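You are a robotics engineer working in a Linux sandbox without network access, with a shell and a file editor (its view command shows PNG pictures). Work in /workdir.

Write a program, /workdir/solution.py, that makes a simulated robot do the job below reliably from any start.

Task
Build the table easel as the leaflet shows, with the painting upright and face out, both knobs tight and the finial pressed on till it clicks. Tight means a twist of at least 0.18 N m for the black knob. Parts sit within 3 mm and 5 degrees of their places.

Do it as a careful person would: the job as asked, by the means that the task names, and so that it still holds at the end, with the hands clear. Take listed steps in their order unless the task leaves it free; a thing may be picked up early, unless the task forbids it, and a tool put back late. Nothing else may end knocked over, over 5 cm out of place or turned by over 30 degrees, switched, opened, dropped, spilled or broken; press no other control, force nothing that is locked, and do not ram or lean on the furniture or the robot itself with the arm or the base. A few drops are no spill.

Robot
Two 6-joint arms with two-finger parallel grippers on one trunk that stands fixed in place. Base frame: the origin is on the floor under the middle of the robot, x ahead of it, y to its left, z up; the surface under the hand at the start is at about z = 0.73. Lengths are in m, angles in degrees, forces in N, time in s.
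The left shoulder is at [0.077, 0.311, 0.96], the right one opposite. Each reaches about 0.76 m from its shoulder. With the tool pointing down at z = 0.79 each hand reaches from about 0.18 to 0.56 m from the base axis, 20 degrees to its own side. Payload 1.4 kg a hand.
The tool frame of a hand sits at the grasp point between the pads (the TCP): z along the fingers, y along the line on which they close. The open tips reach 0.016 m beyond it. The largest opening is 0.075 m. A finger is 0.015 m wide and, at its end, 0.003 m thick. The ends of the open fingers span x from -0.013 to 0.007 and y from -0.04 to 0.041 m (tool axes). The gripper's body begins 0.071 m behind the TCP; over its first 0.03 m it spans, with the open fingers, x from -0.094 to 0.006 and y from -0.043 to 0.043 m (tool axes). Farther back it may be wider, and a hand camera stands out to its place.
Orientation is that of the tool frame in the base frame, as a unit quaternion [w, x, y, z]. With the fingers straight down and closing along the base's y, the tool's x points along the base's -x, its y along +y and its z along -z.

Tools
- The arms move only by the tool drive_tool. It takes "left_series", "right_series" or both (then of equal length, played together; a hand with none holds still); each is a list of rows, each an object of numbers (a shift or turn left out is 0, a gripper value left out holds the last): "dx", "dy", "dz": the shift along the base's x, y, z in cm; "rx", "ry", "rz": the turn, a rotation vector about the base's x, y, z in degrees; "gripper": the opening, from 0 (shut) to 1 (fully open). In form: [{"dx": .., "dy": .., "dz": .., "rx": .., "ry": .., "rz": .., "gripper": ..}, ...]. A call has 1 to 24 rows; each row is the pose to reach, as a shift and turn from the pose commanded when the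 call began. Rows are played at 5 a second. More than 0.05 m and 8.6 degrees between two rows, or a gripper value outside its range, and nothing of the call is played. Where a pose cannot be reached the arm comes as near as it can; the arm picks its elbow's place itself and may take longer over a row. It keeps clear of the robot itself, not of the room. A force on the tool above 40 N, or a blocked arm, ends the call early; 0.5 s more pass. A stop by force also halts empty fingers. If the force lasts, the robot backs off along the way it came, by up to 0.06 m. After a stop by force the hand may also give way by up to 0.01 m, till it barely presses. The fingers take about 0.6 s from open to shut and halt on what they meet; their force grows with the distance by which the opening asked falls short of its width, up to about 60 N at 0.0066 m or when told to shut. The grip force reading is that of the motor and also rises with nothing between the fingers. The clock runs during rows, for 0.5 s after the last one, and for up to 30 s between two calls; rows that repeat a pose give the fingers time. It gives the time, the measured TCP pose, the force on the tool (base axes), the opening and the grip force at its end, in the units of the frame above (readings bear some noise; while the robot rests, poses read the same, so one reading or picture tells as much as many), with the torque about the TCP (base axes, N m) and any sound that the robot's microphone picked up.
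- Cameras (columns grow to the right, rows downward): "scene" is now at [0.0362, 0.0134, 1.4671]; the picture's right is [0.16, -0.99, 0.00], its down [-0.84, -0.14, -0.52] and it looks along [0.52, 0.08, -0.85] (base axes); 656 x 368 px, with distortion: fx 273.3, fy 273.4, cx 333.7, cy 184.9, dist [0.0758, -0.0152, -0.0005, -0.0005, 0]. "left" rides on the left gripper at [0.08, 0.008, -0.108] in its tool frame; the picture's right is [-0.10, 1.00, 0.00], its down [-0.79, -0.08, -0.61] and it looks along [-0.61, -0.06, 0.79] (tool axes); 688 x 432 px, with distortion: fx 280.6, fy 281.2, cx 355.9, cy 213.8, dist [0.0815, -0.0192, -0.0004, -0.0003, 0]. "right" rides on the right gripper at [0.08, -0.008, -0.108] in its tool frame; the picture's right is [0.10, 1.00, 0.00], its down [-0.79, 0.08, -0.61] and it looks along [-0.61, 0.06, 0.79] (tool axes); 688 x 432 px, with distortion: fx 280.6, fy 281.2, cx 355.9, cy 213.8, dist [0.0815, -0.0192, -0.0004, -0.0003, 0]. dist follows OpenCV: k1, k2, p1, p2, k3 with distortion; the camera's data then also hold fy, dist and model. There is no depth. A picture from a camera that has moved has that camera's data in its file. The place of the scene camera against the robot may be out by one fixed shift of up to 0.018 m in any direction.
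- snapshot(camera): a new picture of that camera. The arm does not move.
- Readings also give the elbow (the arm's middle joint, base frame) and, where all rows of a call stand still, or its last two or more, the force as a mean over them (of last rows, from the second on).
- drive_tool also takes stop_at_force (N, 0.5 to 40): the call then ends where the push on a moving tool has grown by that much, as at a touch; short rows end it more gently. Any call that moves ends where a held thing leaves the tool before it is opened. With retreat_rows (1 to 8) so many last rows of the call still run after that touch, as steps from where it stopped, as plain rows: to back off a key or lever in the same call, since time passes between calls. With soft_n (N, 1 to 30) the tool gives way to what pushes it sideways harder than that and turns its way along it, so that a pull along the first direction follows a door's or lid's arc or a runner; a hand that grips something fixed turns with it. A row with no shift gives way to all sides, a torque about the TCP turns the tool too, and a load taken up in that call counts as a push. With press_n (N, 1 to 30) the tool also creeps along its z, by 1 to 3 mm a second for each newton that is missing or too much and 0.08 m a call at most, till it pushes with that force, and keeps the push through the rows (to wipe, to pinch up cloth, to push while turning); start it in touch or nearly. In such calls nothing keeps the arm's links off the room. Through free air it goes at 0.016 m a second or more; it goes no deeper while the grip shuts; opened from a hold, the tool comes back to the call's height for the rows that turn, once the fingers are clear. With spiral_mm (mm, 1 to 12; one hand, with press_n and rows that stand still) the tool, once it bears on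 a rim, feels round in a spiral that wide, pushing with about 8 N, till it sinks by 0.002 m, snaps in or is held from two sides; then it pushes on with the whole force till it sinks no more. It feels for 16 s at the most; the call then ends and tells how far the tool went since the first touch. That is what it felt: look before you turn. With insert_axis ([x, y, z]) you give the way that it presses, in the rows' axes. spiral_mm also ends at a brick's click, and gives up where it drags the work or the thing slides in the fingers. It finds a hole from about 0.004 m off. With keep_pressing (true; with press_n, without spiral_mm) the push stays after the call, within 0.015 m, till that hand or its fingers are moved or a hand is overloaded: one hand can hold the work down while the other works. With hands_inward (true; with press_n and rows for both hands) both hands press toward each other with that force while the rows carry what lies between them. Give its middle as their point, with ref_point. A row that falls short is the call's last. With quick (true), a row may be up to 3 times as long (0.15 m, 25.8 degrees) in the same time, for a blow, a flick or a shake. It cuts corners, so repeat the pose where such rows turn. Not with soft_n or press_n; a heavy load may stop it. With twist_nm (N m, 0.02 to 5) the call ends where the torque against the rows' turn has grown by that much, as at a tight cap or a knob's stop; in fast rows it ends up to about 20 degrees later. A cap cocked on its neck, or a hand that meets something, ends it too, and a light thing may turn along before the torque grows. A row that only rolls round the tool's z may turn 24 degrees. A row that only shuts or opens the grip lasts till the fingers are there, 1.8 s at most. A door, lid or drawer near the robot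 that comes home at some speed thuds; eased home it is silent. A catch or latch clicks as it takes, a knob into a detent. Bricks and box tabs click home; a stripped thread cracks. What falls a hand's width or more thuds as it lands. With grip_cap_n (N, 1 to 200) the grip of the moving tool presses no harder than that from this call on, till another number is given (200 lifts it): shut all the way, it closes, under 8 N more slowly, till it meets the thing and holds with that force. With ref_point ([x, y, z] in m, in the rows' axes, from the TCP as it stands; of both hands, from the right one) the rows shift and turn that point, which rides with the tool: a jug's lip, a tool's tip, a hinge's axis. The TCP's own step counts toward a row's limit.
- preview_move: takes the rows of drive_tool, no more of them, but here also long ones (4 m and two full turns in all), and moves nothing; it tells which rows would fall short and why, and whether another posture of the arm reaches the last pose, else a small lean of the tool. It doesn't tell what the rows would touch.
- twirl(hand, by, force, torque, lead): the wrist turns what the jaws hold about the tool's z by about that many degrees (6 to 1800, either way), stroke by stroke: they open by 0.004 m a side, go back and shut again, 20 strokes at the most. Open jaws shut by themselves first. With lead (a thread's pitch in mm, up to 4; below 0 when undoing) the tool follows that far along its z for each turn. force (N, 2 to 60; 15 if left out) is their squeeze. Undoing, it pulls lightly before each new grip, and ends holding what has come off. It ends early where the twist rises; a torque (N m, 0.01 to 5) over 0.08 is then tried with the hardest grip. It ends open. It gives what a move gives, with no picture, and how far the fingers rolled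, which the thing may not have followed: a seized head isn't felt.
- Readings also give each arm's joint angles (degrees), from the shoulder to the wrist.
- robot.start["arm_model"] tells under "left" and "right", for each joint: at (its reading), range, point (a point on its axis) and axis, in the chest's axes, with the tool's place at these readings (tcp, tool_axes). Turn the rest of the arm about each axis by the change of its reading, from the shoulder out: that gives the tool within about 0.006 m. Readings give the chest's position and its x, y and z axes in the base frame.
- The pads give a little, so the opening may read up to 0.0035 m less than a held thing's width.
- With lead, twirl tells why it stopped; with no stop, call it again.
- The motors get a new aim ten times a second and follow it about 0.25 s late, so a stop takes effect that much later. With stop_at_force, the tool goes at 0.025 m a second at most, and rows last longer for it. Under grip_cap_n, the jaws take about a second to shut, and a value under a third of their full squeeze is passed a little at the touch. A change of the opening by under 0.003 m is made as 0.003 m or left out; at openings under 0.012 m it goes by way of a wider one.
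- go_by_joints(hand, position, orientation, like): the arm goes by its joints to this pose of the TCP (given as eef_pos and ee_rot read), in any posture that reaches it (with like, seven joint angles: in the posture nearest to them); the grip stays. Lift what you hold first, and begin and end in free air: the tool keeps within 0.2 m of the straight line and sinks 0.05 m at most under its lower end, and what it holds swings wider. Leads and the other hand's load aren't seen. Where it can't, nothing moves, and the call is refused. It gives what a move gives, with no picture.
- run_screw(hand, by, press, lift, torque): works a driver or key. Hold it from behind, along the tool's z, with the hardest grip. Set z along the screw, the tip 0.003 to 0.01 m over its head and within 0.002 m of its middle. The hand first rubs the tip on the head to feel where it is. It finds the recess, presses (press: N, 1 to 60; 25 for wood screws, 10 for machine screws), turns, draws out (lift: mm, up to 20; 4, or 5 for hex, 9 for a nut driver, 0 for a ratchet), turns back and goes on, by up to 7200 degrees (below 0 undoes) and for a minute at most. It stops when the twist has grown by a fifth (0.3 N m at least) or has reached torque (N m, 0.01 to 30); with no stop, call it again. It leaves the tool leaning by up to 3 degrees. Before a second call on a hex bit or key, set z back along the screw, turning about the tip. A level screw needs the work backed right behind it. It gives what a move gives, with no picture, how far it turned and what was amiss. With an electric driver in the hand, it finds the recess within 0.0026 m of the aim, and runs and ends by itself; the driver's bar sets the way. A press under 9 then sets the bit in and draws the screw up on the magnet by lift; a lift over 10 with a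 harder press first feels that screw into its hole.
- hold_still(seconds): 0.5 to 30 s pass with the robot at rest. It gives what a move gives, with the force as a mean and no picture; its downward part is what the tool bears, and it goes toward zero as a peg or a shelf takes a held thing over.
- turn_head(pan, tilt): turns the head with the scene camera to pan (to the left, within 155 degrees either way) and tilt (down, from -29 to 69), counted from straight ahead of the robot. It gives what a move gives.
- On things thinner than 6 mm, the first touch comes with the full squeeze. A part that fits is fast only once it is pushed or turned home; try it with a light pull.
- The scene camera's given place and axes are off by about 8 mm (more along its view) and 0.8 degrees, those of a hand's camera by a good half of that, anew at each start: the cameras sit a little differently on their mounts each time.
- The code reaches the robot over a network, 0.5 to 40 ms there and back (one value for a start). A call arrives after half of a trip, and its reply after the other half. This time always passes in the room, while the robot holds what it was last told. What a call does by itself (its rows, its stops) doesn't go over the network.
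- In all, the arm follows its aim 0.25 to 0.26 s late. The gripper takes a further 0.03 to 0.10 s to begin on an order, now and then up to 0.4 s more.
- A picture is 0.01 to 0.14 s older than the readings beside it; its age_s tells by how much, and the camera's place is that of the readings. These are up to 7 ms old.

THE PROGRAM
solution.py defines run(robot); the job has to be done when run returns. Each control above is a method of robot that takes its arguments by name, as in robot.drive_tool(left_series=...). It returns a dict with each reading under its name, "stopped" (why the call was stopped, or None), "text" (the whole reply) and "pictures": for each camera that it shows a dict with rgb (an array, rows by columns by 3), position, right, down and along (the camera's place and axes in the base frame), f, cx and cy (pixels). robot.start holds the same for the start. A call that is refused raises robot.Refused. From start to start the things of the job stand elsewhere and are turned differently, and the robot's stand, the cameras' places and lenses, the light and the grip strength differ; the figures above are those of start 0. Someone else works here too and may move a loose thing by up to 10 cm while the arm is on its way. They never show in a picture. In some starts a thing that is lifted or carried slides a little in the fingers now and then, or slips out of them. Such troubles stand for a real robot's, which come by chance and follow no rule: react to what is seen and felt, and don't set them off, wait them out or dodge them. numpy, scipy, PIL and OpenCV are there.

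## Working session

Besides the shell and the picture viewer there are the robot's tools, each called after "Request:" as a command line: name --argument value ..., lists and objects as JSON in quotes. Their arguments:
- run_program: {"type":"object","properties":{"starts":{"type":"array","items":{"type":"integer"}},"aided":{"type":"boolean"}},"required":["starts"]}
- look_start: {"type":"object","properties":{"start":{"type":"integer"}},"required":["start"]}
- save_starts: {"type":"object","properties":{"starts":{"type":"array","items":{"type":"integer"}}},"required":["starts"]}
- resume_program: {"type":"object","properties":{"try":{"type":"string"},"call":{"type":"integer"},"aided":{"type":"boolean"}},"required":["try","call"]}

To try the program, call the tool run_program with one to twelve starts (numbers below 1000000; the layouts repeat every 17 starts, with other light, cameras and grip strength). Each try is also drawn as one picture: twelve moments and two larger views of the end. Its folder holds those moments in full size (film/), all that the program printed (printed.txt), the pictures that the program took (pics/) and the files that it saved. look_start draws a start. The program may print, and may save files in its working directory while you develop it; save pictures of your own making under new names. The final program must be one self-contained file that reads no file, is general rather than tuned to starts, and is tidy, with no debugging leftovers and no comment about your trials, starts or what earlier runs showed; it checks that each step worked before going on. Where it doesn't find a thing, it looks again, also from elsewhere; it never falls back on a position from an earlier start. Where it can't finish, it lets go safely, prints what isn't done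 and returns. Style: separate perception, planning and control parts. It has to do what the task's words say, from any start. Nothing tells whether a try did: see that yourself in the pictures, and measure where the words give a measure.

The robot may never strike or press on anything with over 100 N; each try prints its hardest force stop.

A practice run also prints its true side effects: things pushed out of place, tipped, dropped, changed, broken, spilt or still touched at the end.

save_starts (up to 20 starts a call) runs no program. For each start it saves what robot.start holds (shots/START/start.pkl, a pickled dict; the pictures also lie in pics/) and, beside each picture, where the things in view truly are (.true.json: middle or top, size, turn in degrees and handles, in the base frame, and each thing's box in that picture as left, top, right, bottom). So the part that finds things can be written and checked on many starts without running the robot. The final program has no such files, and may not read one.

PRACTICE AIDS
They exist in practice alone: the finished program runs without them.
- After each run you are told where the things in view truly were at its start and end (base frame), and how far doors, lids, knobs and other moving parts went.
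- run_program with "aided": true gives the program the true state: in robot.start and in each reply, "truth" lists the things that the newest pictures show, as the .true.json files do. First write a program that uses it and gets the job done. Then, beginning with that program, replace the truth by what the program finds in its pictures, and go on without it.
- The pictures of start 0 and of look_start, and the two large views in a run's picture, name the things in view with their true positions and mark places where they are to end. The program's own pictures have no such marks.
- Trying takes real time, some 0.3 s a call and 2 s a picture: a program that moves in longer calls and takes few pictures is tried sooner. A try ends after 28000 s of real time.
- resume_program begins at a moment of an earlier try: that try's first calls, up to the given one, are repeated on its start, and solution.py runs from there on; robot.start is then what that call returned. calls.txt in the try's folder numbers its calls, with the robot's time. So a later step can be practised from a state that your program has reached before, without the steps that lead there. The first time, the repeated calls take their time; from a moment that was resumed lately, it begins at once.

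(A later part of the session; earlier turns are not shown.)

```bash
cd /workdir/dev && cat src/j_routes.py src/j_site.py src/c3_steps.py; cat fd1.py tools.py build.py r1.py
```

```text
# ======================================================================
# Planning, part 3: which hand takes a part how, and whether it has to change hands
# ======================================================================

BACK_OFF = 40 * MM
STAND_OFF = 22 * MM
TAKING_SLACK = 12 * MM
LEAVING_SLACK = 7 * MM
DEAD_END = 12.0


@dataclass(eq=False)
class Berth:
    """Where a part is taken or put: its pose (or several), the shift that brings it clear, and extra costs."""
    pose: np.ndarray
    clear: np.ndarray
    slack: float
    weigh: object = None
    grasps: dict = None

    @property
    def stations(self):
        """The tool's way: (motion in the room, motion in its own axes, slack of the fingers). The first three are its ends."""
        count = math.ceil(np.linalg.norm(self.clear) / 0.03)
        return ([(np.eye(4), shift(z=-back), self.slack) for back in (0, BACK_OFF)]
                + [(shift(*self.clear * k / count), np.eye(4), 0.0) for k in range(count, 0, -1)])


@dataclass(eq=False)
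class Route:
    """The grasp to begin with, and the part's next pose: its goal, a meeting with the other hand, or the table."""
    cost: float
    hand: Hand
    grasp: Grasps
    then: str
    pose: np.ndarray
    next_grasp: Grasps = None


def resting(T, kind):
    return Berth(T, Z * (0.045 if kind.name == "painting" else 0.03), TAKING_SLACK)


def stroke_lengths(cost):
    """For each spin of a round part, how many further ones, clockwise, are workable too."""
    workable, length = np.isfinite(cost), np.zeros(cost.shape, int)
    for k in range(1, 14):
        workable = workable & np.isfinite(np.roll(cost, k, axis=-2))
        length += workable
    return length


def goal_of(step, easel):
    """The berth at which a step's part is let go."""
    out = easel[:3, :3] @ step.out

    def weigh(tools, cost):
        slant = 1 + tools[..., :3, :3] @ unit(TOOL_OFFSET) @ out
        if step.kind.name == "knob":
            length = stroke_lengths(cost)
            return np.where(length >= 4, cost + 10 / np.maximum(length, 1) + slant, np.inf)
        return cost + 3 * slant if step.kind.name in ("peg", "finial") else cost

    return Berth(easel @ step.lifted(0), out * (step.travel + STAND_OFF), LEAVING_SLACK, weigh)


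def room_cost(room):
    return 0.9 * np.exp(-room / (12 * DEG))


def gap_cost(gap):
    return 1.2 * np.exp(-gap / (2.5 * MM))


def cheapest(routes):
    return min((route for route in routes if route), key=lambda route: route.cost, default=None)


class RoutePlanner(MotionPlanner):
    def rate(self, hand, kind, grasps, berth, space, lenient=False):
        """The cost of working at the berth, for each of its poses, each look-alike pose and each grasp."""
        tools = berth.pose[..., None, None, :, :] @ kind.alike()[:, None] @ grasps.tool
        flat, width = tools.reshape(-1, 4, 4), np.broadcast_to(grasps.width, tools.shape[:-2]).ravel()
        stations = berth.stations
        room, gap = np.full((2, len(flat)), np.inf)
        live = np.arange(len(flat))
        for before, after, _ in stations[:3]:
            postures = hand.rough_joints(before @ flat[live] @ after)
            room[live] = np.minimum(room[live], joint_room(postures))
            live = live[room[live] > (0.5 if lenient else 4) * DEG]
        for every, (before, after, slack) in itertools.product((7, 1), stations):
            for across in np.unique(width[live]):
                some = live[width[live] == across]
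                frames = hand.frames_for(before @ flat[some] @ after)
                balls = hand_balls(min(across + slack, FULL_OPENING))[::-every]
                gap[some] = np.minimum(gap[some], space.clearance(arm_balls(frames, balls), 0.012))
            live = live[gap[live] > (-1.5 if lenient else 1.0) * MM]
        cost = np.full(len(flat), np.inf)
        cost[live] = room_cost(room[live]) + gap_cost(gap[live])
        cost = cost.reshape(tools.shape[:-2])
        return berth.weigh(tools, cost) if berth.weigh else cost

    def takers(self, thing, space):
        """For each hand, the grasps by which it can take the part where it lies, or the one it has."""
        if thing.holder:
            grasp = Grasps(inverse(thing.local)[None], np.array([thing.width]), np.zeros(1))
            return {hand: grasp.pick(slice(int(hand is thing.holder))) for hand in self.world.hands.values()}
        grasps, alike, found = grasps_of(thing.kind), thing.kind.alike(), {}
        for hand in self.world.hands.values():
            cost = self.rate(hand, thing.kind, grasps, resting(thing.pose, thing.kind), space)
            found[hand] = Grasps(alike[cost.argmin(0)] @ grasps.tool, grasps.width, None).costing(grasps.cost + cost.min(0))
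        return found

    def finishers(self, kind, goal, space):
        """For each hand, the grasps by which it can put the part at the goal."""
        if goal.grasps is None:
            grasps = grasps_of(kind)
            goal.grasps = {hand: grasps.costing(grasps.cost + self.rate(hand, kind, grasps, goal, space).min(0))
                           for hand in self.world.hands.values()}
        return goal.grasps

    def direct(self, hand, kind, grasps, goal, space, lenient):
        if not len(grasps):
            return None
        cost = self.rate(hand, kind, grasps, goal, space, lenient) + grasps.cost
        like, best = np.unravel_index(cost.argmin(), cost.shape)
        if np.isfinite(cost.min()):
            return Route(cost.min(), hand, grasps.pick([best]), "goal", goal.pose @ kind.alike()[like])

    @functools.cache
    def meeting_postures(self, hand):
        """Postures that put a hand where the other one can come, too."""
        postures = self.random.uniform(JOINT_LOW, JOINT_HIGH, (400000, 6))
        postures = postures[(joint_room(postures) > 14 * DEG) & (np.abs(postures[:, 0] - 25 * DEG) < 65 * DEG)]
        x, y, z = tool_at(hand.name, postures)[:, :3, 3].T
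        return postures[(np.abs(x - 0.4) < 0.16) & (np.abs(y) < 0.25) & (np.abs(z - 1.0) < 0.17)][:2500]

    def by_other_hand(self, giver, kind, gives, takes, space):
        """The best way to pass the part from one hand to the other."""
        taker, drawn_back = self.world.other(giver), shift(z=-BACK_OFF)
        if not len(gives) or not len(takes):
            return None
        postures = self.meeting_postures(giver)
        postures = postures[space.clearance(arm_balls(giver.frames_at(postures), hand_balls(0.05)[::-3]), 0.05) > 2.5 * LEEWAY]
        tools = giver.frames_at(postures)[:, 6]
        own_room = np.minimum(joint_room(postures), joint_room(giver.rough_joints(tools @ drawn_back)))
        gives, takes = gives.variety(24), takes.variety(60).moved(kind.alike(30 * DEG))
        options = []
        for a, (give, width, cost) in enumerate(zip(gives.tool, gives.width, gives.cost)):
            hand = Space(hand_shapes(give, width + LEAVING_SLACK))
            gap = np.array([hand.clearance(place_balls(takes.tool, hand_balls(across + TAKING_SLACK)), 0.02, table=False)
                            for across in (takes.width.min(), takes.width.max())]).min(0)
            fitting = takes.costing(np.where(gap > 4 * MM, takes.cost + np.exp(-gap / (8 * MM)), np.inf)).variety(10)
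            for b, take in enumerate(fitting.tool):
                second = tools @ inverse(give) @ take
                room = np.minimum(own_room, joint_room(taker.rough_joints(second)))
                live = np.flatnonzero(room > 7 * DEG)
                room = np.minimum(room[live], joint_room(taker.rough_joints(second[live] @ drawn_back)))
                live, room = live[room > 7 * DEG], room[room > 7 * DEG]
                total = cost + fitting.cost[b] + room_cost(room) + 2 * (tools[live, 2, 3] - 0.85)
                options += [(total[k], a, fitting.pick([b]), live[k]) for k in np.argsort(total)[:4]]
        for cost, a, take, k in sorted(options, key=lambda option: option[0])[:120]:
            part = tools[k] @ inverse(gives.tool[a])
            frames = taker.frames_for(part @ take.tool @ np.array([np.eye(4), drawn_back]))
            first = Space(arm_shapes(giver.frames_at(postures[k]), gives.width[a])[2:])
            balls = arm_balls(frames, hand_balls(FULL_OPENING))
            if (min(space.clearance(balls, 0.05).min(), space.clearance(place_balls(part, kind.balls), 0.05)) > 2 * LEEWAY
                    and first.clearance(arm_balls(frames, BODY_BALLS)).min() > 12 * MM):
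                return Route(cost + 2.0, giver, gives.pick([a]), "other hand", part, take)

    def there_and_back(self, hand, kind, gives, finishes, space):
        """A way to pass the part to the other hand, so that this one can take it anew."""
        between, routes = grasps_of(kind).variety(40), []
        for k in range(len(between) if len(gives) and len(finishes) else 0):
            back = self.by_other_hand(self.world.other(hand), kind, between.pick([k]), finishes, space)
            there = back and self.by_other_hand(hand, kind, gives, between.pick([k]), space)
            if there:
                there.cost += back.cost
                routes.append(there)
        return cheapest(routes)

    def free_spots(self, kind, space, count):
        """Poses in which the part could lie on the bare table."""
        spots = np.array([shift(x, y, TABLE_Z) @ turn_z(yaw) @ kind.rests[int(rest * kind.steady)] for x, y, yaw, rest in
                          self.random.uniform((0.22, -0.45, 0, 0), (0.52, 0.45, 2 * math.pi, 1), (12 * count, 4))])
        return spots[space.clearance(place_balls(spots, kind.balls), table=False) > 0.02][:count]

    def by_table(self, kind, takers, finishers, space):
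        """The best way to put the part down so that it can be taken anew, if possible by one of the finishers."""
        spots = self.free_spots(kind, space, 30 if kind.is_round else 150)
        if not len(spots):
            return None
        berth, onward, routes = resting(spots, kind), np.full(len(spots), DEAD_END), []
        for hand, grasps in finishers.items():
            if len(grasps):
                grasps = grasps.variety(20)
                onward = np.minimum(onward, (self.rate(hand, kind, grasps, berth, space) + grasps.cost).min((1, 2)))
        for hand, grasps in takers.items():
            if len(grasps):
                grasps = grasps.variety(20)
                cost = self.rate(hand, kind, grasps, berth, space) + grasps.cost + onward[:, None, None]
                spot, like, best = np.unravel_index(cost.argmin(), cost.shape)
                if np.isfinite(cost.min()):
                    routes.append(Route(cost.min() + 1.5, hand, grasps.pick([best]), "table", spots[spot] @ kind.alike()[like]))
        return cheapest(routes)

    def route(self, thing, goal):
        """The best way to get the part from where it is to the goal, or None."""
        kind, space = thing.kind, self.space(without=thing)
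        takers = self.takers(thing, space)
        best = cheapest(self.direct(hand, kind, grasps, goal, space, thing.holder is not None) for hand, grasps in takers.items())
        if best is None or (best.cost > 4.5 and not thing.holder):
            finishers = self.finishers(kind, goal, space)
            best = cheapest([best, self.by_table(kind, takers, finishers, space)] + [
                self.by_other_hand(hand, kind, grasps, finishers[self.world.other(hand)], space)
                for hand, grasps in takers.items() if kind.passable])
            if kind.passable and (best is None or best.cost > DEAD_END):
                best = cheapest([best] + [self.there_and_back(hand, kind, grasps, finishers[hand], space)
                                          for hand, grasps in takers.items()])
        return best

    def best_turner(self, knob):
        """The hand that can best turn a knob on its stud, and the tool's pose in the knob's axes."""
        goal = goal_of(knob.place, self.world.one("base").pose @ EASEL)
        hand, grasps = min(self.finishers(knob.kind, goal, self.space(without=knob)).items(),
                           key=lambda pair: pair[1].cost.min(initial=np.inf))
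        if not len(grasps):
            raise Setback(f"no hand can turn the {knob.place.name}")
        return hand, grasps.tool[0]

    def easiest(self, things, goal):
        """That one of some like parts which is the easiest to get to the goal, and its route."""
        routes = {thing: self.route(thing, goal) for thing in things}
        best = cheapest(routes.values())
        if best is None:
            raise Setback(f"no hand can reach the {things[0].kind.name}")
        return next(thing for thing in things if routes[thing] is best), best
# ======================================================================
# Planning, part 4: where to stand the base, so that the short arms reach every step
# ======================================================================

CHANGE_OF_HANDS, CHANGE_OF_GRIP = 3.0, 6.0


class SitePlanner(RoutePlanner):
    def free_sites(self):
        base = self.world.one("base")
        sites = np.array([shift(x, y, TABLE_Z) @ turn_z(yaw) for x in np.arange(0.26, 0.45, 0.02)
                          for y in np.arange(-0.24, 0.25, 0.03) for yaw in np.arange(0, 360, 12) * DEG])
        rim = np.c_[base.shape.skin[:360:3], np.zeros(120)]
        sites = sites[self.space(without=base).clearance(place_balls(sites, rim), table=False) > 0.02]
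        return sites[np.linalg.norm(sites[:, :2, 3], axis=1) < 0.47]

    def fetching_costs(self, kind):
        """For each hand and each grasp, what it would cost to get such a part held that way."""
        grasps, costs = grasps_of(kind), []
        for thing in self.world.all(kind.name):
            direct = np.array([self.rate(hand, kind, grasps, resting(thing.pose, kind), self.space(without=thing)).min(0)
                               for hand in self.world.hands.values()])
            passed = np.where(np.isfinite(direct[::-1].min(1, keepdims=True)) & kind.passable, CHANGE_OF_HANDS, CHANGE_OF_GRIP)
            costs.append(np.minimum(direct, passed))
        return dict(zip(self.world.hands.values(), grasps.cost + np.mean(costs, 0)))

    def reach_costs(self, step, sites, fetching):
        """About what a step would cost at each site, judged by the easel's own parts and the arms' reach."""
        easel, kind, all_grasps = shift(z=TABLE_Z) @ EASEL, step.kind, grasps_of(step.kind)
        berth = goal_of(step, easel)
        built = Space([(earlier.kind.shape, easel @ earlier.place) for earlier in STEPS[:STEPS.index(step)]])
        tools = berth.pose @ kind.alike()[:, None] @ all_grasps.tool
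        gap = np.full(tools.shape[:2], np.inf)
        for (before, after, slack), across in itertools.product(berth.stations, np.unique(all_grasps.width)):
            some = (all_grasps.width == across) & (gap > MM)
            balls = place_balls(before @ tools[some] @ after, hand_balls(across + slack)[::-4])
            gap[some] = np.minimum(gap[some], built.clearance(balls, 0.012))
        tightness = np.where(gap > MM, gap_cost(np.maximum(gap, 0)), np.inf)
        best = np.full(len(sites), np.inf)
        for hand, cost in fetching.items():
            traits = all_grasps.traits
            chosen = np.unique(np.concatenate([
                distinct(traits, -(own + tightness.min(0)), 1.0, 12 if kind.is_round else 50) for own in (cost, all_grasps.cost)]))
            chosen = chosen[np.isfinite(tightness.min(0)[chosen])]
            on_table = (sites @ shift(z=-TABLE_Z))[:, None, None]
            room = np.min([joint_room(hand.rough_joints(on_table @ (before @ tools[:, chosen] @ after)))
                           for before, after, _ in berth.stations[:3]], 0)
            costs = np.where(room > 6 * DEG, room_cost(room) + tightness[:, chosen], np.inf)
            best = np.minimum(best, (berth.weigh(tools[:, chosen], costs) + cost[chosen]).min((1, 2)))
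        return best

    def rehearse(self, site):
        """What the routes of all steps would cost with the base at a site."""
        before, waiting, total = self.world.values(), list(self.world.things), 0.0
        try:
            for step in STEPS:
                goal = goal_of(step, site @ EASEL) if step.hosts else resting(site, step.kind)
                thing, route = self.easiest([thing for thing in waiting if thing.kind is step.kind], goal)
                thing.local = site @ EASEL @ step.place
                waiting.remove(thing)
                total += route.cost
                note("   ", step.name, "%.1f" % route.cost, route.hand.name, route.then)  # DEV
        except Setback as setback:
            note("   ", setback)  # DEV
            total += 100 * len(waiting)
        self.world.restore(before)
        return total

    def site(self):
        """The best pose for the base."""
        sites = self.free_sites()
        costs = np.zeros(len(sites))
        for name in ("ledge", "knob", "peg", "painting", "finial", "upright", "mast", "holder", "rail", "collar"):
            fetching = self.fetching_costs(KINDS[name])
            for step in (step for step in STEPS if step.kind.name == name):
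                costs += np.minimum(np.concatenate([self.reach_costs(step, sites, fetching)]), 30)
                hopeful = np.argsort(costs)[:max(150, len(costs) // 2)]
                sites, costs = sites[hopeful], costs[hopeful]
        traits = np.c_[sites[:, :2, 3] / 0.04, sites[:, :2, 0] / 0.3]
        best = (math.inf, None)
        for count, k in enumerate(distinct(traits, -costs, 1.0, 12)):
            note("  site", sites[k, :2, 3], round(heading(sites[k]) / DEG), "%.1f" % costs[k])  # DEV
            best = min(best, (self.rehearse(sites[k]), sites[k]), key=lambda pair: pair[0])
            if best[0] < costs[k] + 6 or (best[0] < 100 and count >= 3):
                break
        return best[1]
# ======================================================================
# The leaflet: which part goes where, in the easel's axes
# ======================================================================

@dataclass(eq=False)
class Step:
    """A part comes from direction `out`; its `tips` meet the `hosts`, and `travel` later it is let go at `release`."""
    name: str
    kind: Kind
    place: np.ndarray
    hosts: tuple = ()
    travel: float = 0.0
    tips: np.ndarray = None
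    out: np.ndarray = None
    release: np.ndarray = None

    def lifted(self, height):
        return shift(*self.out * height) @ (self.place if self.release is None else self.release)


def leaflet():
    steps = [Step("base", KINDS["base"], inverse(EASEL))]

    def add(name, place, hosts, travel, tips=((0, 0, 0),), out=Z):
        steps.append(Step(name, KINDS[name.split()[-1]], place, tuple(hosts), travel * MM, np.multiply(tips, MM), out))
        return steps[-1]

    sides = {"left": -PITCH, "right": PITCH}
    mast = add("mast", at_mm(z=-32), steps[:1], 32)
    uprights = [add(f"{side} upright", at_mm(x, 0, -32), steps[:1], 32) for side, x in sides.items()]
    for (side, x), upright in zip(sides.items(), uprights):
        add(f"{side} peg", at_mm(x, 0, 22) @ turn_x(-90 * DEG), [upright], 32, [(0, 0, 24)], -Y)
    ledge = add("ledge", at_mm(z=27), uprights, 193, [(x, 0, 0) for x in sides.values()])
    painting = add("painting", at_mm(0, -16, 41), [ledge], 7, [(-85, -8, 0), (85, -8, 0)])
    painting.release = at_mm(0, -25, 41) @ turn_x(10 * DEG) @ at_mm(0, 8, 0)
    add("holder", at_mm(z=151), [mast], 69)
    add("rail", at_mm(z=194), uprights, 31, [(x, 0, -7) for x in sides.values()])
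    for (side, x), upright in zip(sides.items(), uprights):
        add(f"{side} collar", at_mm(x, 0, 205.5), [upright], 17, [(0, 0, -4.5)])
    for (side, x), upright in zip(sides.items(), uprights):
        add(f"{side} knob", at_mm(x, 0, 210), [upright], 8)
    add("finial", at_mm(z=209), [mast], 11)
    return steps


STEPS = leaflet()
from lk import *
def scene_world(start):
    w=World()
    for h in HANDS:
        w.arm_moved(w.hands[h],read_q(start,h),np.zeros(6));w.hands[h].lens=Lens(start['pictures'][h])
    P=Picture(start['pictures']['scene']);w.put(w.head,P.stated_pose,spread((10,10,13),0.6));return w,View(w,P,w.head)
class Room: pose=np.eye(4)
if __name__=='__main__':
  for s in map(int,sys.argv[1:]):
    st=pickle.load(open(f'/workdir/shots/{s}/start.pkl','rb'));w,v=scene_world(st);sh=Shot(v,Room);tr=dict(poses_from_truth(truth_things(s)));t0=time.time();o=f'{s}'
    for n in('base','board','tray'):
        t=w.one(n);sh.claim([x for x in w.things if x.known]);r=Search(t.kind,[sh],None,np.random.default_rng(0)).run();w.put(t,r[0].pose,on_a_level(r[0].pose,20,2))
        m=min((k for k in(['base'] if n=='base' else['tray','board'])),key=lambda k:np.linalg.norm(tr[k][:3,3]-t.pose[:3,3]))
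        o+=f" | {m} {r[0].merit:.2f}/{r[1].merit if len(r)>1 else 0:.2f} {((t.pose-tr[m])[:2,3]*1e3).round()} {wrap(heading(t.pose)-heading(tr[m]))/DEG:.0f}"
    print(o,'%.1fs'%(time.time()-t0))
from lib import *
import pickle,json,time
from sheet import sheet
np.set_printoptions(precision=2,suppress=True,linewidth=170)
U6=np.r_[[1e3]*3,[1/DEG]*3]
NAMES={'easel base':'base','easel upright':'upright','easel mast':'mast','stop peg':'peg','easel ledge':'ledge','landscape painting':'painting','canvas holder':'holder','top rail':'rail','brass collar':'collar','black knob':'knob','walnut finial':'finial','fittings board':'board'}
def read_q(r,h): return joints_for(h,from_quaternion(r[h+'_ee_rot'],r[h+'_eef_pos']))
def truth_pose(t):
    n=NAMES[t['name']];k=KINDS[n];R=turn_z(t['yaw']*DEG)
    if n in('upright','mast','peg'):R=R@turn_x(-90*DEG)
    if n=='holder':R=R@turn_y(math.pi)@turn_z(math.pi)
    if n=='finial':R=R@turn_x(-82*DEG)
    return shift(*t['centre'])@R@shift(*-k.shape.middle)
def draw(view,nodes=None,z=1.0,centre=None,size=None,gam=0.8,marks=None):
    P=view.picture;w=view.world;nodes=nodes or [t for t in w.things if t.known]
    size=size or (int(P.width*z),int(P.height*z));c=np.array([P.width/2,P.height/2]) if centre is None else P.project(apply(inverse(view.pose),centre))
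    s=-z if view.camera is not w.head else z
    M=np.array([[s,0,size[0]/2-s*c[0]],[0,s,size[1]/2-s*c[1]]]);im=cv2.warpAffine((255*(P.rgb[:,:,::-1]/255.)**gam).astype(np.uint8),M,size,flags=cv2.INTER_CUBIC)
    if nodes:
        E,S=view.render(nodes,4/max(1,z/1.5))
        for p,o in zip(E.pixel@M[:,:2].T+M[:,2],E.owner):
            ok=None if marks is None else marks.get(nodes[o])
            cv2.circle(im,tuple((p*16).astype(int)),12,(255,255,0) if ok is None else (0,255,0) if ok else (0,0,255),-1,cv2.LINE_AA,4)
    return im
import glob
NAMES['ribbed parts board']='tray'
def truth_things(s):
    d={}
    for f in sorted(glob.glob(f'/workdir/shots/{s}/pics/*.true.json')):
        for t in json.load(open(f))['things']: d[(t['name'],tuple(t['centre']))]=t
    return list(d.values())
def poses_from_truth(things):
    out=[(NAMES[t['name']],truth_pose(t)) for t in things if t['name'] in NAMES and NAMES[t['name']] not in('tray','board')]
    m=next(T for n,T in out if n=='mast');p=next(T for n,T in out if n=='painting')
    c=apply(m,(0.0185*-1,0,0.1195));out.append(('tray',shift(c[0],c[1],TABLE_Z)@turn_z(heading(m))))
    c=apply(p,(0,-0.1,0));out.append(('board',shift(c[0],c[1],TABLE_Z)@turn_z(heading(p)+math.pi/2)))
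    return out
def truth_world(s):
    w=World();st=pickle.load(open(f'/workdir/shots/{s}/start.pkl','rb'))
    for h in HANDS:
        w.arm_moved(w.hands[h],PARKED.copy(),np.zeros(6));w.hands[h].lens=Lens(st['pictures'][h])
    for n,T in poses_from_truth(truth_things(s)):
        t=next(t for t in w.all(n) if not t.known);w.put(t,T,spread(1,.5))
    return w
"""build.py: lib.py only | build.py exp.py [cp.pkl]: dev solution | build.py final: clean solution"""
import glob,sys,py_compile,os,zlib,base64
os.chdir('/workdir/dev')
src=''.join(open(f).read().rstrip('\n')+'\n\n\n' for f in sorted(glob.glob('src/*.py'))).rstrip('\n')+'\n'
tail='\n\n'+open('devtail.py').read()
open('lib.py','w').write(src+tail);py_compile.compile('lib.py',doraise=True)
a=sys.argv[1:]
if a==['final']:
    import re
    out=''.join(l for l in src.splitlines(True) if not l.rstrip().endswith('# DEV'))
    out=re.sub(r'\n\n\n(?=    )','\n\n',out);out=re.sub(r'\n{4,}','\n\n\n',out)
elif a:
    cp=[f for f in a if f.endswith('.pkl')]
    out=src+tail+'\nRESUME=%r\n'%(base64.b64encode(zlib.compress(open(cp[0],'rb').read())) if cp else None)+''.join('\n\n'+open(f).read() for f in a if f.endswith('.py'))
if a: open('../solution.py','w').write(out);py_compile.compile('../solution.py',doraise=True)
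print(src.count('\n'),'lines')
def run(robot):
    try:
        robot,w,rig,P,H=setup(robot)
        for st in STEPS[:-1]:
            if not w.at(st): do_step(w,rig,P,H,st)
    except Exception: traceback.print_exc(file=__import__('sys').stdout)
    save_trace()
```

```bash
cd /workdir/dev && cat src/c1_parts.py | sed -n 1,200p; cat lk.py
```

```text
# ======================================================================
# The easel's parts: their shapes, how they rest, and where to grip them
# ======================================================================

TABLE_Z = 0.73
PITCH = 66
# The frame of the easel in that of its base: on top of the beam, z along the bars, -y to the front.
EASEL = shift(0, 7.4 * MM, 47.3 * MM) @ turn_x(-10 * DEG)


def at_mm(x=0.0, y=0.0, z=0.0):
    return shift(x * MM, y * MM, z * MM)


@dataclass(eq=False)
class Kind:
    """What is known of one kind of part.

    It may be put down in the first `steady` ones of its `rests`. Each grip is (middle in mm, closing axis, width in mm, cost).
    """
    name: str
    shape: Shape
    rests: list = field(default_factory=lambda: [np.eye(4)])
    twins: list = field(default_factory=lambda: [np.eye(4)])
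    is_round: bool = False
    grips: list = field(default_factory=list)
    mass: float = 0.0
    steady: int = 1
    squeeze: float = 0.02

    def __post_init__(self):
        self.balls = self.shape.balls()
        self.rests = [self.set_down(rest) for rest in self.rests]

    @property
    def lies_flat(self):
        return self.name in ("base", "tray", "board")

    @property
    def passable(self):
        """Whether two hands can hold it at once."""
        return self.shape.radius > 18 * MM and self.mass < 0.3

    def set_down(self, T):
        """That attitude, with the middle over the origin and the lowest point at z = 0."""
        middle = apply(T, self.shape.middle)
        return shift(-middle[0], -middle[1], -apply(T, self.shape.corners)[:, 2].min()) @ T

    def alike(self, step=15 * DEG):
        """The motions that leave the part looking as it did."""
        spins = [turn_z(a) for a in np.arange(0, 2 * math.pi - 1e-6, step)] if self.is_round else [np.eye(4)]
        return np.array([twin @ spin for twin in self.twins for spin in spins])


def make_base():
    shape = Shape().block(200, 170, 0, 13.6, colour="walnut", ends=(0.3, 0.5), trust=0.6)
    shape.label(rectangle(100.4, 14.3, 13.9, 0, -66), "brass").paint(None, (-53, -76, 10), (53, -56, 15))
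    shape.block(188, 42, -42, 0, colour="beech", at=EASEL, ends=(0, 1))
    for x, width in ((-PITCH, 22.4), (0, 26.3), (PITCH, 22.4)):
        shape.slot(width, 16.3, -32, 0, x, at=EASEL, open_ends=(False, True))
    grips = [(apply(EASEL, (x * MM, 0, -13 * MM)) / MM, EASEL[:3, 1], 42, abs(x) / 25) for x in range(-40, 41, 20)]
    return Kind("base", shape, grips=grips, mass=0.45)


def make_bar(name, width, length, tip_diameter, total):
    shape = Shape().body([rectangle(width - 3, 12.8, 0), rectangle(width, 15.8, 3), rectangle(width, 15.8, length - 6.7),
                          rectangle(width - 6.1, 10, length)], "beech")
    if name == "upright":
        shape.bore(10.3, -7.9, 7.9, at=at_mm(z=54) @ turn_x(90 * DEG))
    shape.lathe([(length, tip_diameter), (total - 1.2, tip_diameter), (total, tip_diameter - 2.4)], ends=(0, 1))
    grips = [((0, 0, z), axis, across, abs(z - 105) / 50)
             for z in range(75, 181, 15) for axis, across in ((X, width), (Y, 16))]
    return Kind(name, shape,
                rests=[turn_x(90 * DEG), turn_y(90 * DEG)], twins=[np.eye(4), turn_z(math.pi)], grips=grips, mass=0.06, steady=2)


def make_peg():
    shape = Shape().lathe([(-24, 6.6), (-22.5, 9.6), (22.5, 9.6), (24, 6.6)], colour="walnut")
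    grips = [((0, 0, z), X, 9.7, cost) for z, cost in ((-21, 0.4), (-18, 0), (-14, 0), (0, 0))]
    return Kind("peg", shape, rests=[turn_x(90 * DEG)],
                twins=[np.eye(4), turn_x(math.pi)], is_round=True, grips=grips)


def make_ledge():
    shape = Shape().block(188, 50, 0, 13.8, y=-8, colour="beech", ends=(1, [1, 1, 1, 0]))
    for x, width in ((-PITCH, 23.2), (0, 27.2), (PITCH, 23.2)):
        shape.slot(width, 17.2, 0, 13.8, x)
    shape.block(188, 6, 13.8, 20.5, y=-30, ends=(0, 1), trust=0.6)
    grips = [((x, -8, 8), Y, 50, abs(x) / 40) for x in range(-60, 61, 20)]
    grips += [((x, -28, 10.3), Z, 20.6, 0.3 + abs(x) / 40) for x in range(-60, 61, 30)]
    grips += [((x, 6, 7), Z, 14, 0.8) for x in (-33, 33)]
    return Kind("ledge", shape,
                rests=[np.eye(4), turn_x(90 * DEG), turn_x(-90 * DEG), turn_x(171 * DEG)], grips=grips, mass=0.08, steady=3)


def make_painting():
    shape = Shape().block(170, 15.7, 0, 110, colour="canvas", ends=(0.3, 1))
    shape.paint(None, (-86, -9, -1), (86, -7.5, 111))
    shape.paint("sky", (-86, -9, 80), (30, -7.5, 108)).paint("field", (-86, -9, 2), (86, -7.5, 32))
    grips = [((x, 0, 99), Y, 16, abs(x) / 50) for x in range(-70, 71, 14)]
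    grips += [((x, 0, z), Y, 16, 2.0) for x in (-74, 74) for z in (30, 55, 80)]
    grips += [((x, 0, 11), Y, 16, 2.0) for x in (-40, 0, 40)]
    return Kind("painting", shape,
                rests=[np.eye(4), turn_x(-90 * DEG), turn_x(90 * DEG)], grips=grips, mass=0.06, squeeze=4 * MM)


def make_holder():
    shape = Shape().block(47.8, 49.8, 0, 13.8, y=-8, colour="walnut", ends=([1, 1, 1, 0], 1)).slot(27.2, 17.2, 0, 13.8)
    shape.block(47.5, 5.8, -5.8, 0, y=-30, ends=(1, 0), trust=0.6)
    grips = [((0, y, 7), X, 48, abs(y + 8) / 30) for y in (-22, -8, 6)]
    grips += [((x, -8, 7), Y, 50, abs(x) / 30) for x in (-12, 0, 12)]
    return Kind("holder", shape,
                rests=[turn_y(math.pi), turn_x(-8 * DEG), turn_x(90 * DEG), turn_y(90 * DEG), turn_y(-90 * DEG)],
                grips=grips, mass=0.02, steady=5)


def make_rail():
    shape = Shape().block(172, 31.9, -6.9, 6.9, colour="beech").slot(27.2, 17.2, -6.9, 6.9)
    shape.bore(7.3, -6.9, 6.9, PITCH).bore(7.3, -6.9, 6.9, -PITCH)
    grips = [((x, 0, 0), Y, 32, x / 40) for x in (0, 20, 40, 60)] + [((x, 0, 0), Z, 14, 1.0) for x in (33,)]
    return Kind("rail", shape, rests=[np.eye(4), turn_x(90 * DEG)],
                twins=[np.eye(4), turn_z(math.pi), turn_x(math.pi), turn_y(math.pi)], grips=grips, mass=0.05)


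def make_collar():
    shape = Shape().lathe([(-4.5, 19.9), (4.5, 19.9)], colour="brass").bore(6.7, -4.5, 4.5)
    return Kind("collar", shape, rests=[np.eye(4), turn_x(90 * DEG)],
                twins=[np.eye(4), turn_x(math.pi)], is_round=True,
                grips=[((0, 0, z), X, 20, z / 5) for z in (0, 1.5, 3)] + [((0, 0, 0), Z, 9, 1.0)], mass=0.02)


def make_knob():
    shape = Shape().lathe([(0, 27.7), (14, 27.7), (15.5, 24.7)], colour="black")
    return Kind("knob", shape, rests=[np.eye(4), turn_x(math.pi), turn_x(90 * DEG)],
                is_round=True, grips=[((0, 0, 8), X, 28, 0), ((0, 0, 8), Z, 16, 1.0)], mass=0.01, steady=2)


def make_finial():
    shape = Shape().lathe([(0, 18), (11.6, 18), (13.9, 13.9)], colour="walnut", ends=(1, 0))
    shape.lathe([(13.9, 13.9), (22, 23.4), (27.2, 23.4), (30.6, 19.7), (36.8, 4.3)], colour="walnut", ends=(0, 1))
    return Kind("finial", shape, rests=[np.eye(4), turn_x(82 * DEG)],
                is_round=True, grips=[((0, 0, 24.5), X, 23.6, 0), ((0, 0, 6), X, 18, 0.2)], mass=0.01)


def make_tray():
    shape = Shape().block(300, 290, 0, 5.9, colour="birch", ends=(0.3, 1))
    for y in (-35, 35):
        shape.block(300, 9.8, 5.9, 14, y=y, ends=(0, 1), trust=0.4)
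    return Kind("tray", shape, twins=[np.eye(4), turn_z(math.pi)])


def make_board():
    """The fittings board, with the pegs' cradles at -y and the painting's blocks at +x."""
    shape = Shape().block(280, 290, 0, 5.8, colour="birch", ends=(0.3, 1))
    for x, (side, width, top) in itertools.product((-100, -50), ((-7, 3, 19), (0, 11, 14), (7, 3, 19))):
        shape.block(width, 20, 5.8, top, x + side, -100, trust=0)
    for y, side in itertools.product((-45, 45), (-12, 12)):
        shape.block(6, 20, 5.8, 34, 100 + side, y, trust=0)
    return Kind("board", shape)


KINDS = {kind.name: kind for kind in (
    make_base(), make_bar("upright", 22, 219, 5.8, 250), make_bar("mast", 26, 241, 8, 252), make_peg(), make_ledge(),
    make_painting(), make_holder(), make_rail(), make_collar(), make_knob(), make_finial(), make_tray(), make_board())}
# Where the board's cradles and blocks hold a part.
SEATS = {"peg": [at_mm(x, -100, 19) @ turn_x(90 * DEG) for x in (-100, -50)],
         "painting": [at_mm(100, 0, 6) @ turn_z(side * 90 * DEG) for side in (-1, 1)]}
HOW_MANY = {name: 2 if name in ("upright", "peg", "collar", "knob") else 1 for name in KINDS}


from tools import *
import sys
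def looks(run):
    tr=pickle.load(open(f'/workdir/runs/{run}/trace.pkl','rb'));return {t[4]:t for t in tr if t[0]=='look'}
def files(run):
    fs=[f for f in sorted(glob.glob(f'/workdir/runs/{run}/pics/*.png'),key=lambda f:int(f.split('/')[-1].split('_')[0])) if not f.split('/')[-1].startswith('000')]
    ns=[int(l.split()[0]) for l in open(f'/workdir/runs/{run}/calls.txt') if 'snapshot' in l]
    return dict(zip(ns[::-1],fs[::-1]))
def load_picture(f):
    d=json.load(open(f[:-4]+'.json'));d['rgb']=cv2.imread(f)[:,:,::-1].copy();return Picture(d)
def view_of(run,L,n):
    t=L[n];w=load(World(),t[2]);h=w.hands[t[1]];f=files(run)[n];assert t[1] in f
    return View(w,load_picture(f),h.camera),[w.things[i] for i in t[3]]
if __name__=='__main__':
    run=sys.argv[1];L=looks(run);ims=[];ns=list(map(int,sys.argv[2:]))
    for n in ns:
        v,wanted=view_of(run,L,n);w=v.world
        near=[t for t in w.things if t.known and np.linalg.norm(t.middle-v.pose[:3,3])<0.4+t.shape.radius]
        f=v.match(near);ims.append(draw(v,near,marks=f))
    sheet(ims,'/tmp/lk.png',2,1.0,ns)
```

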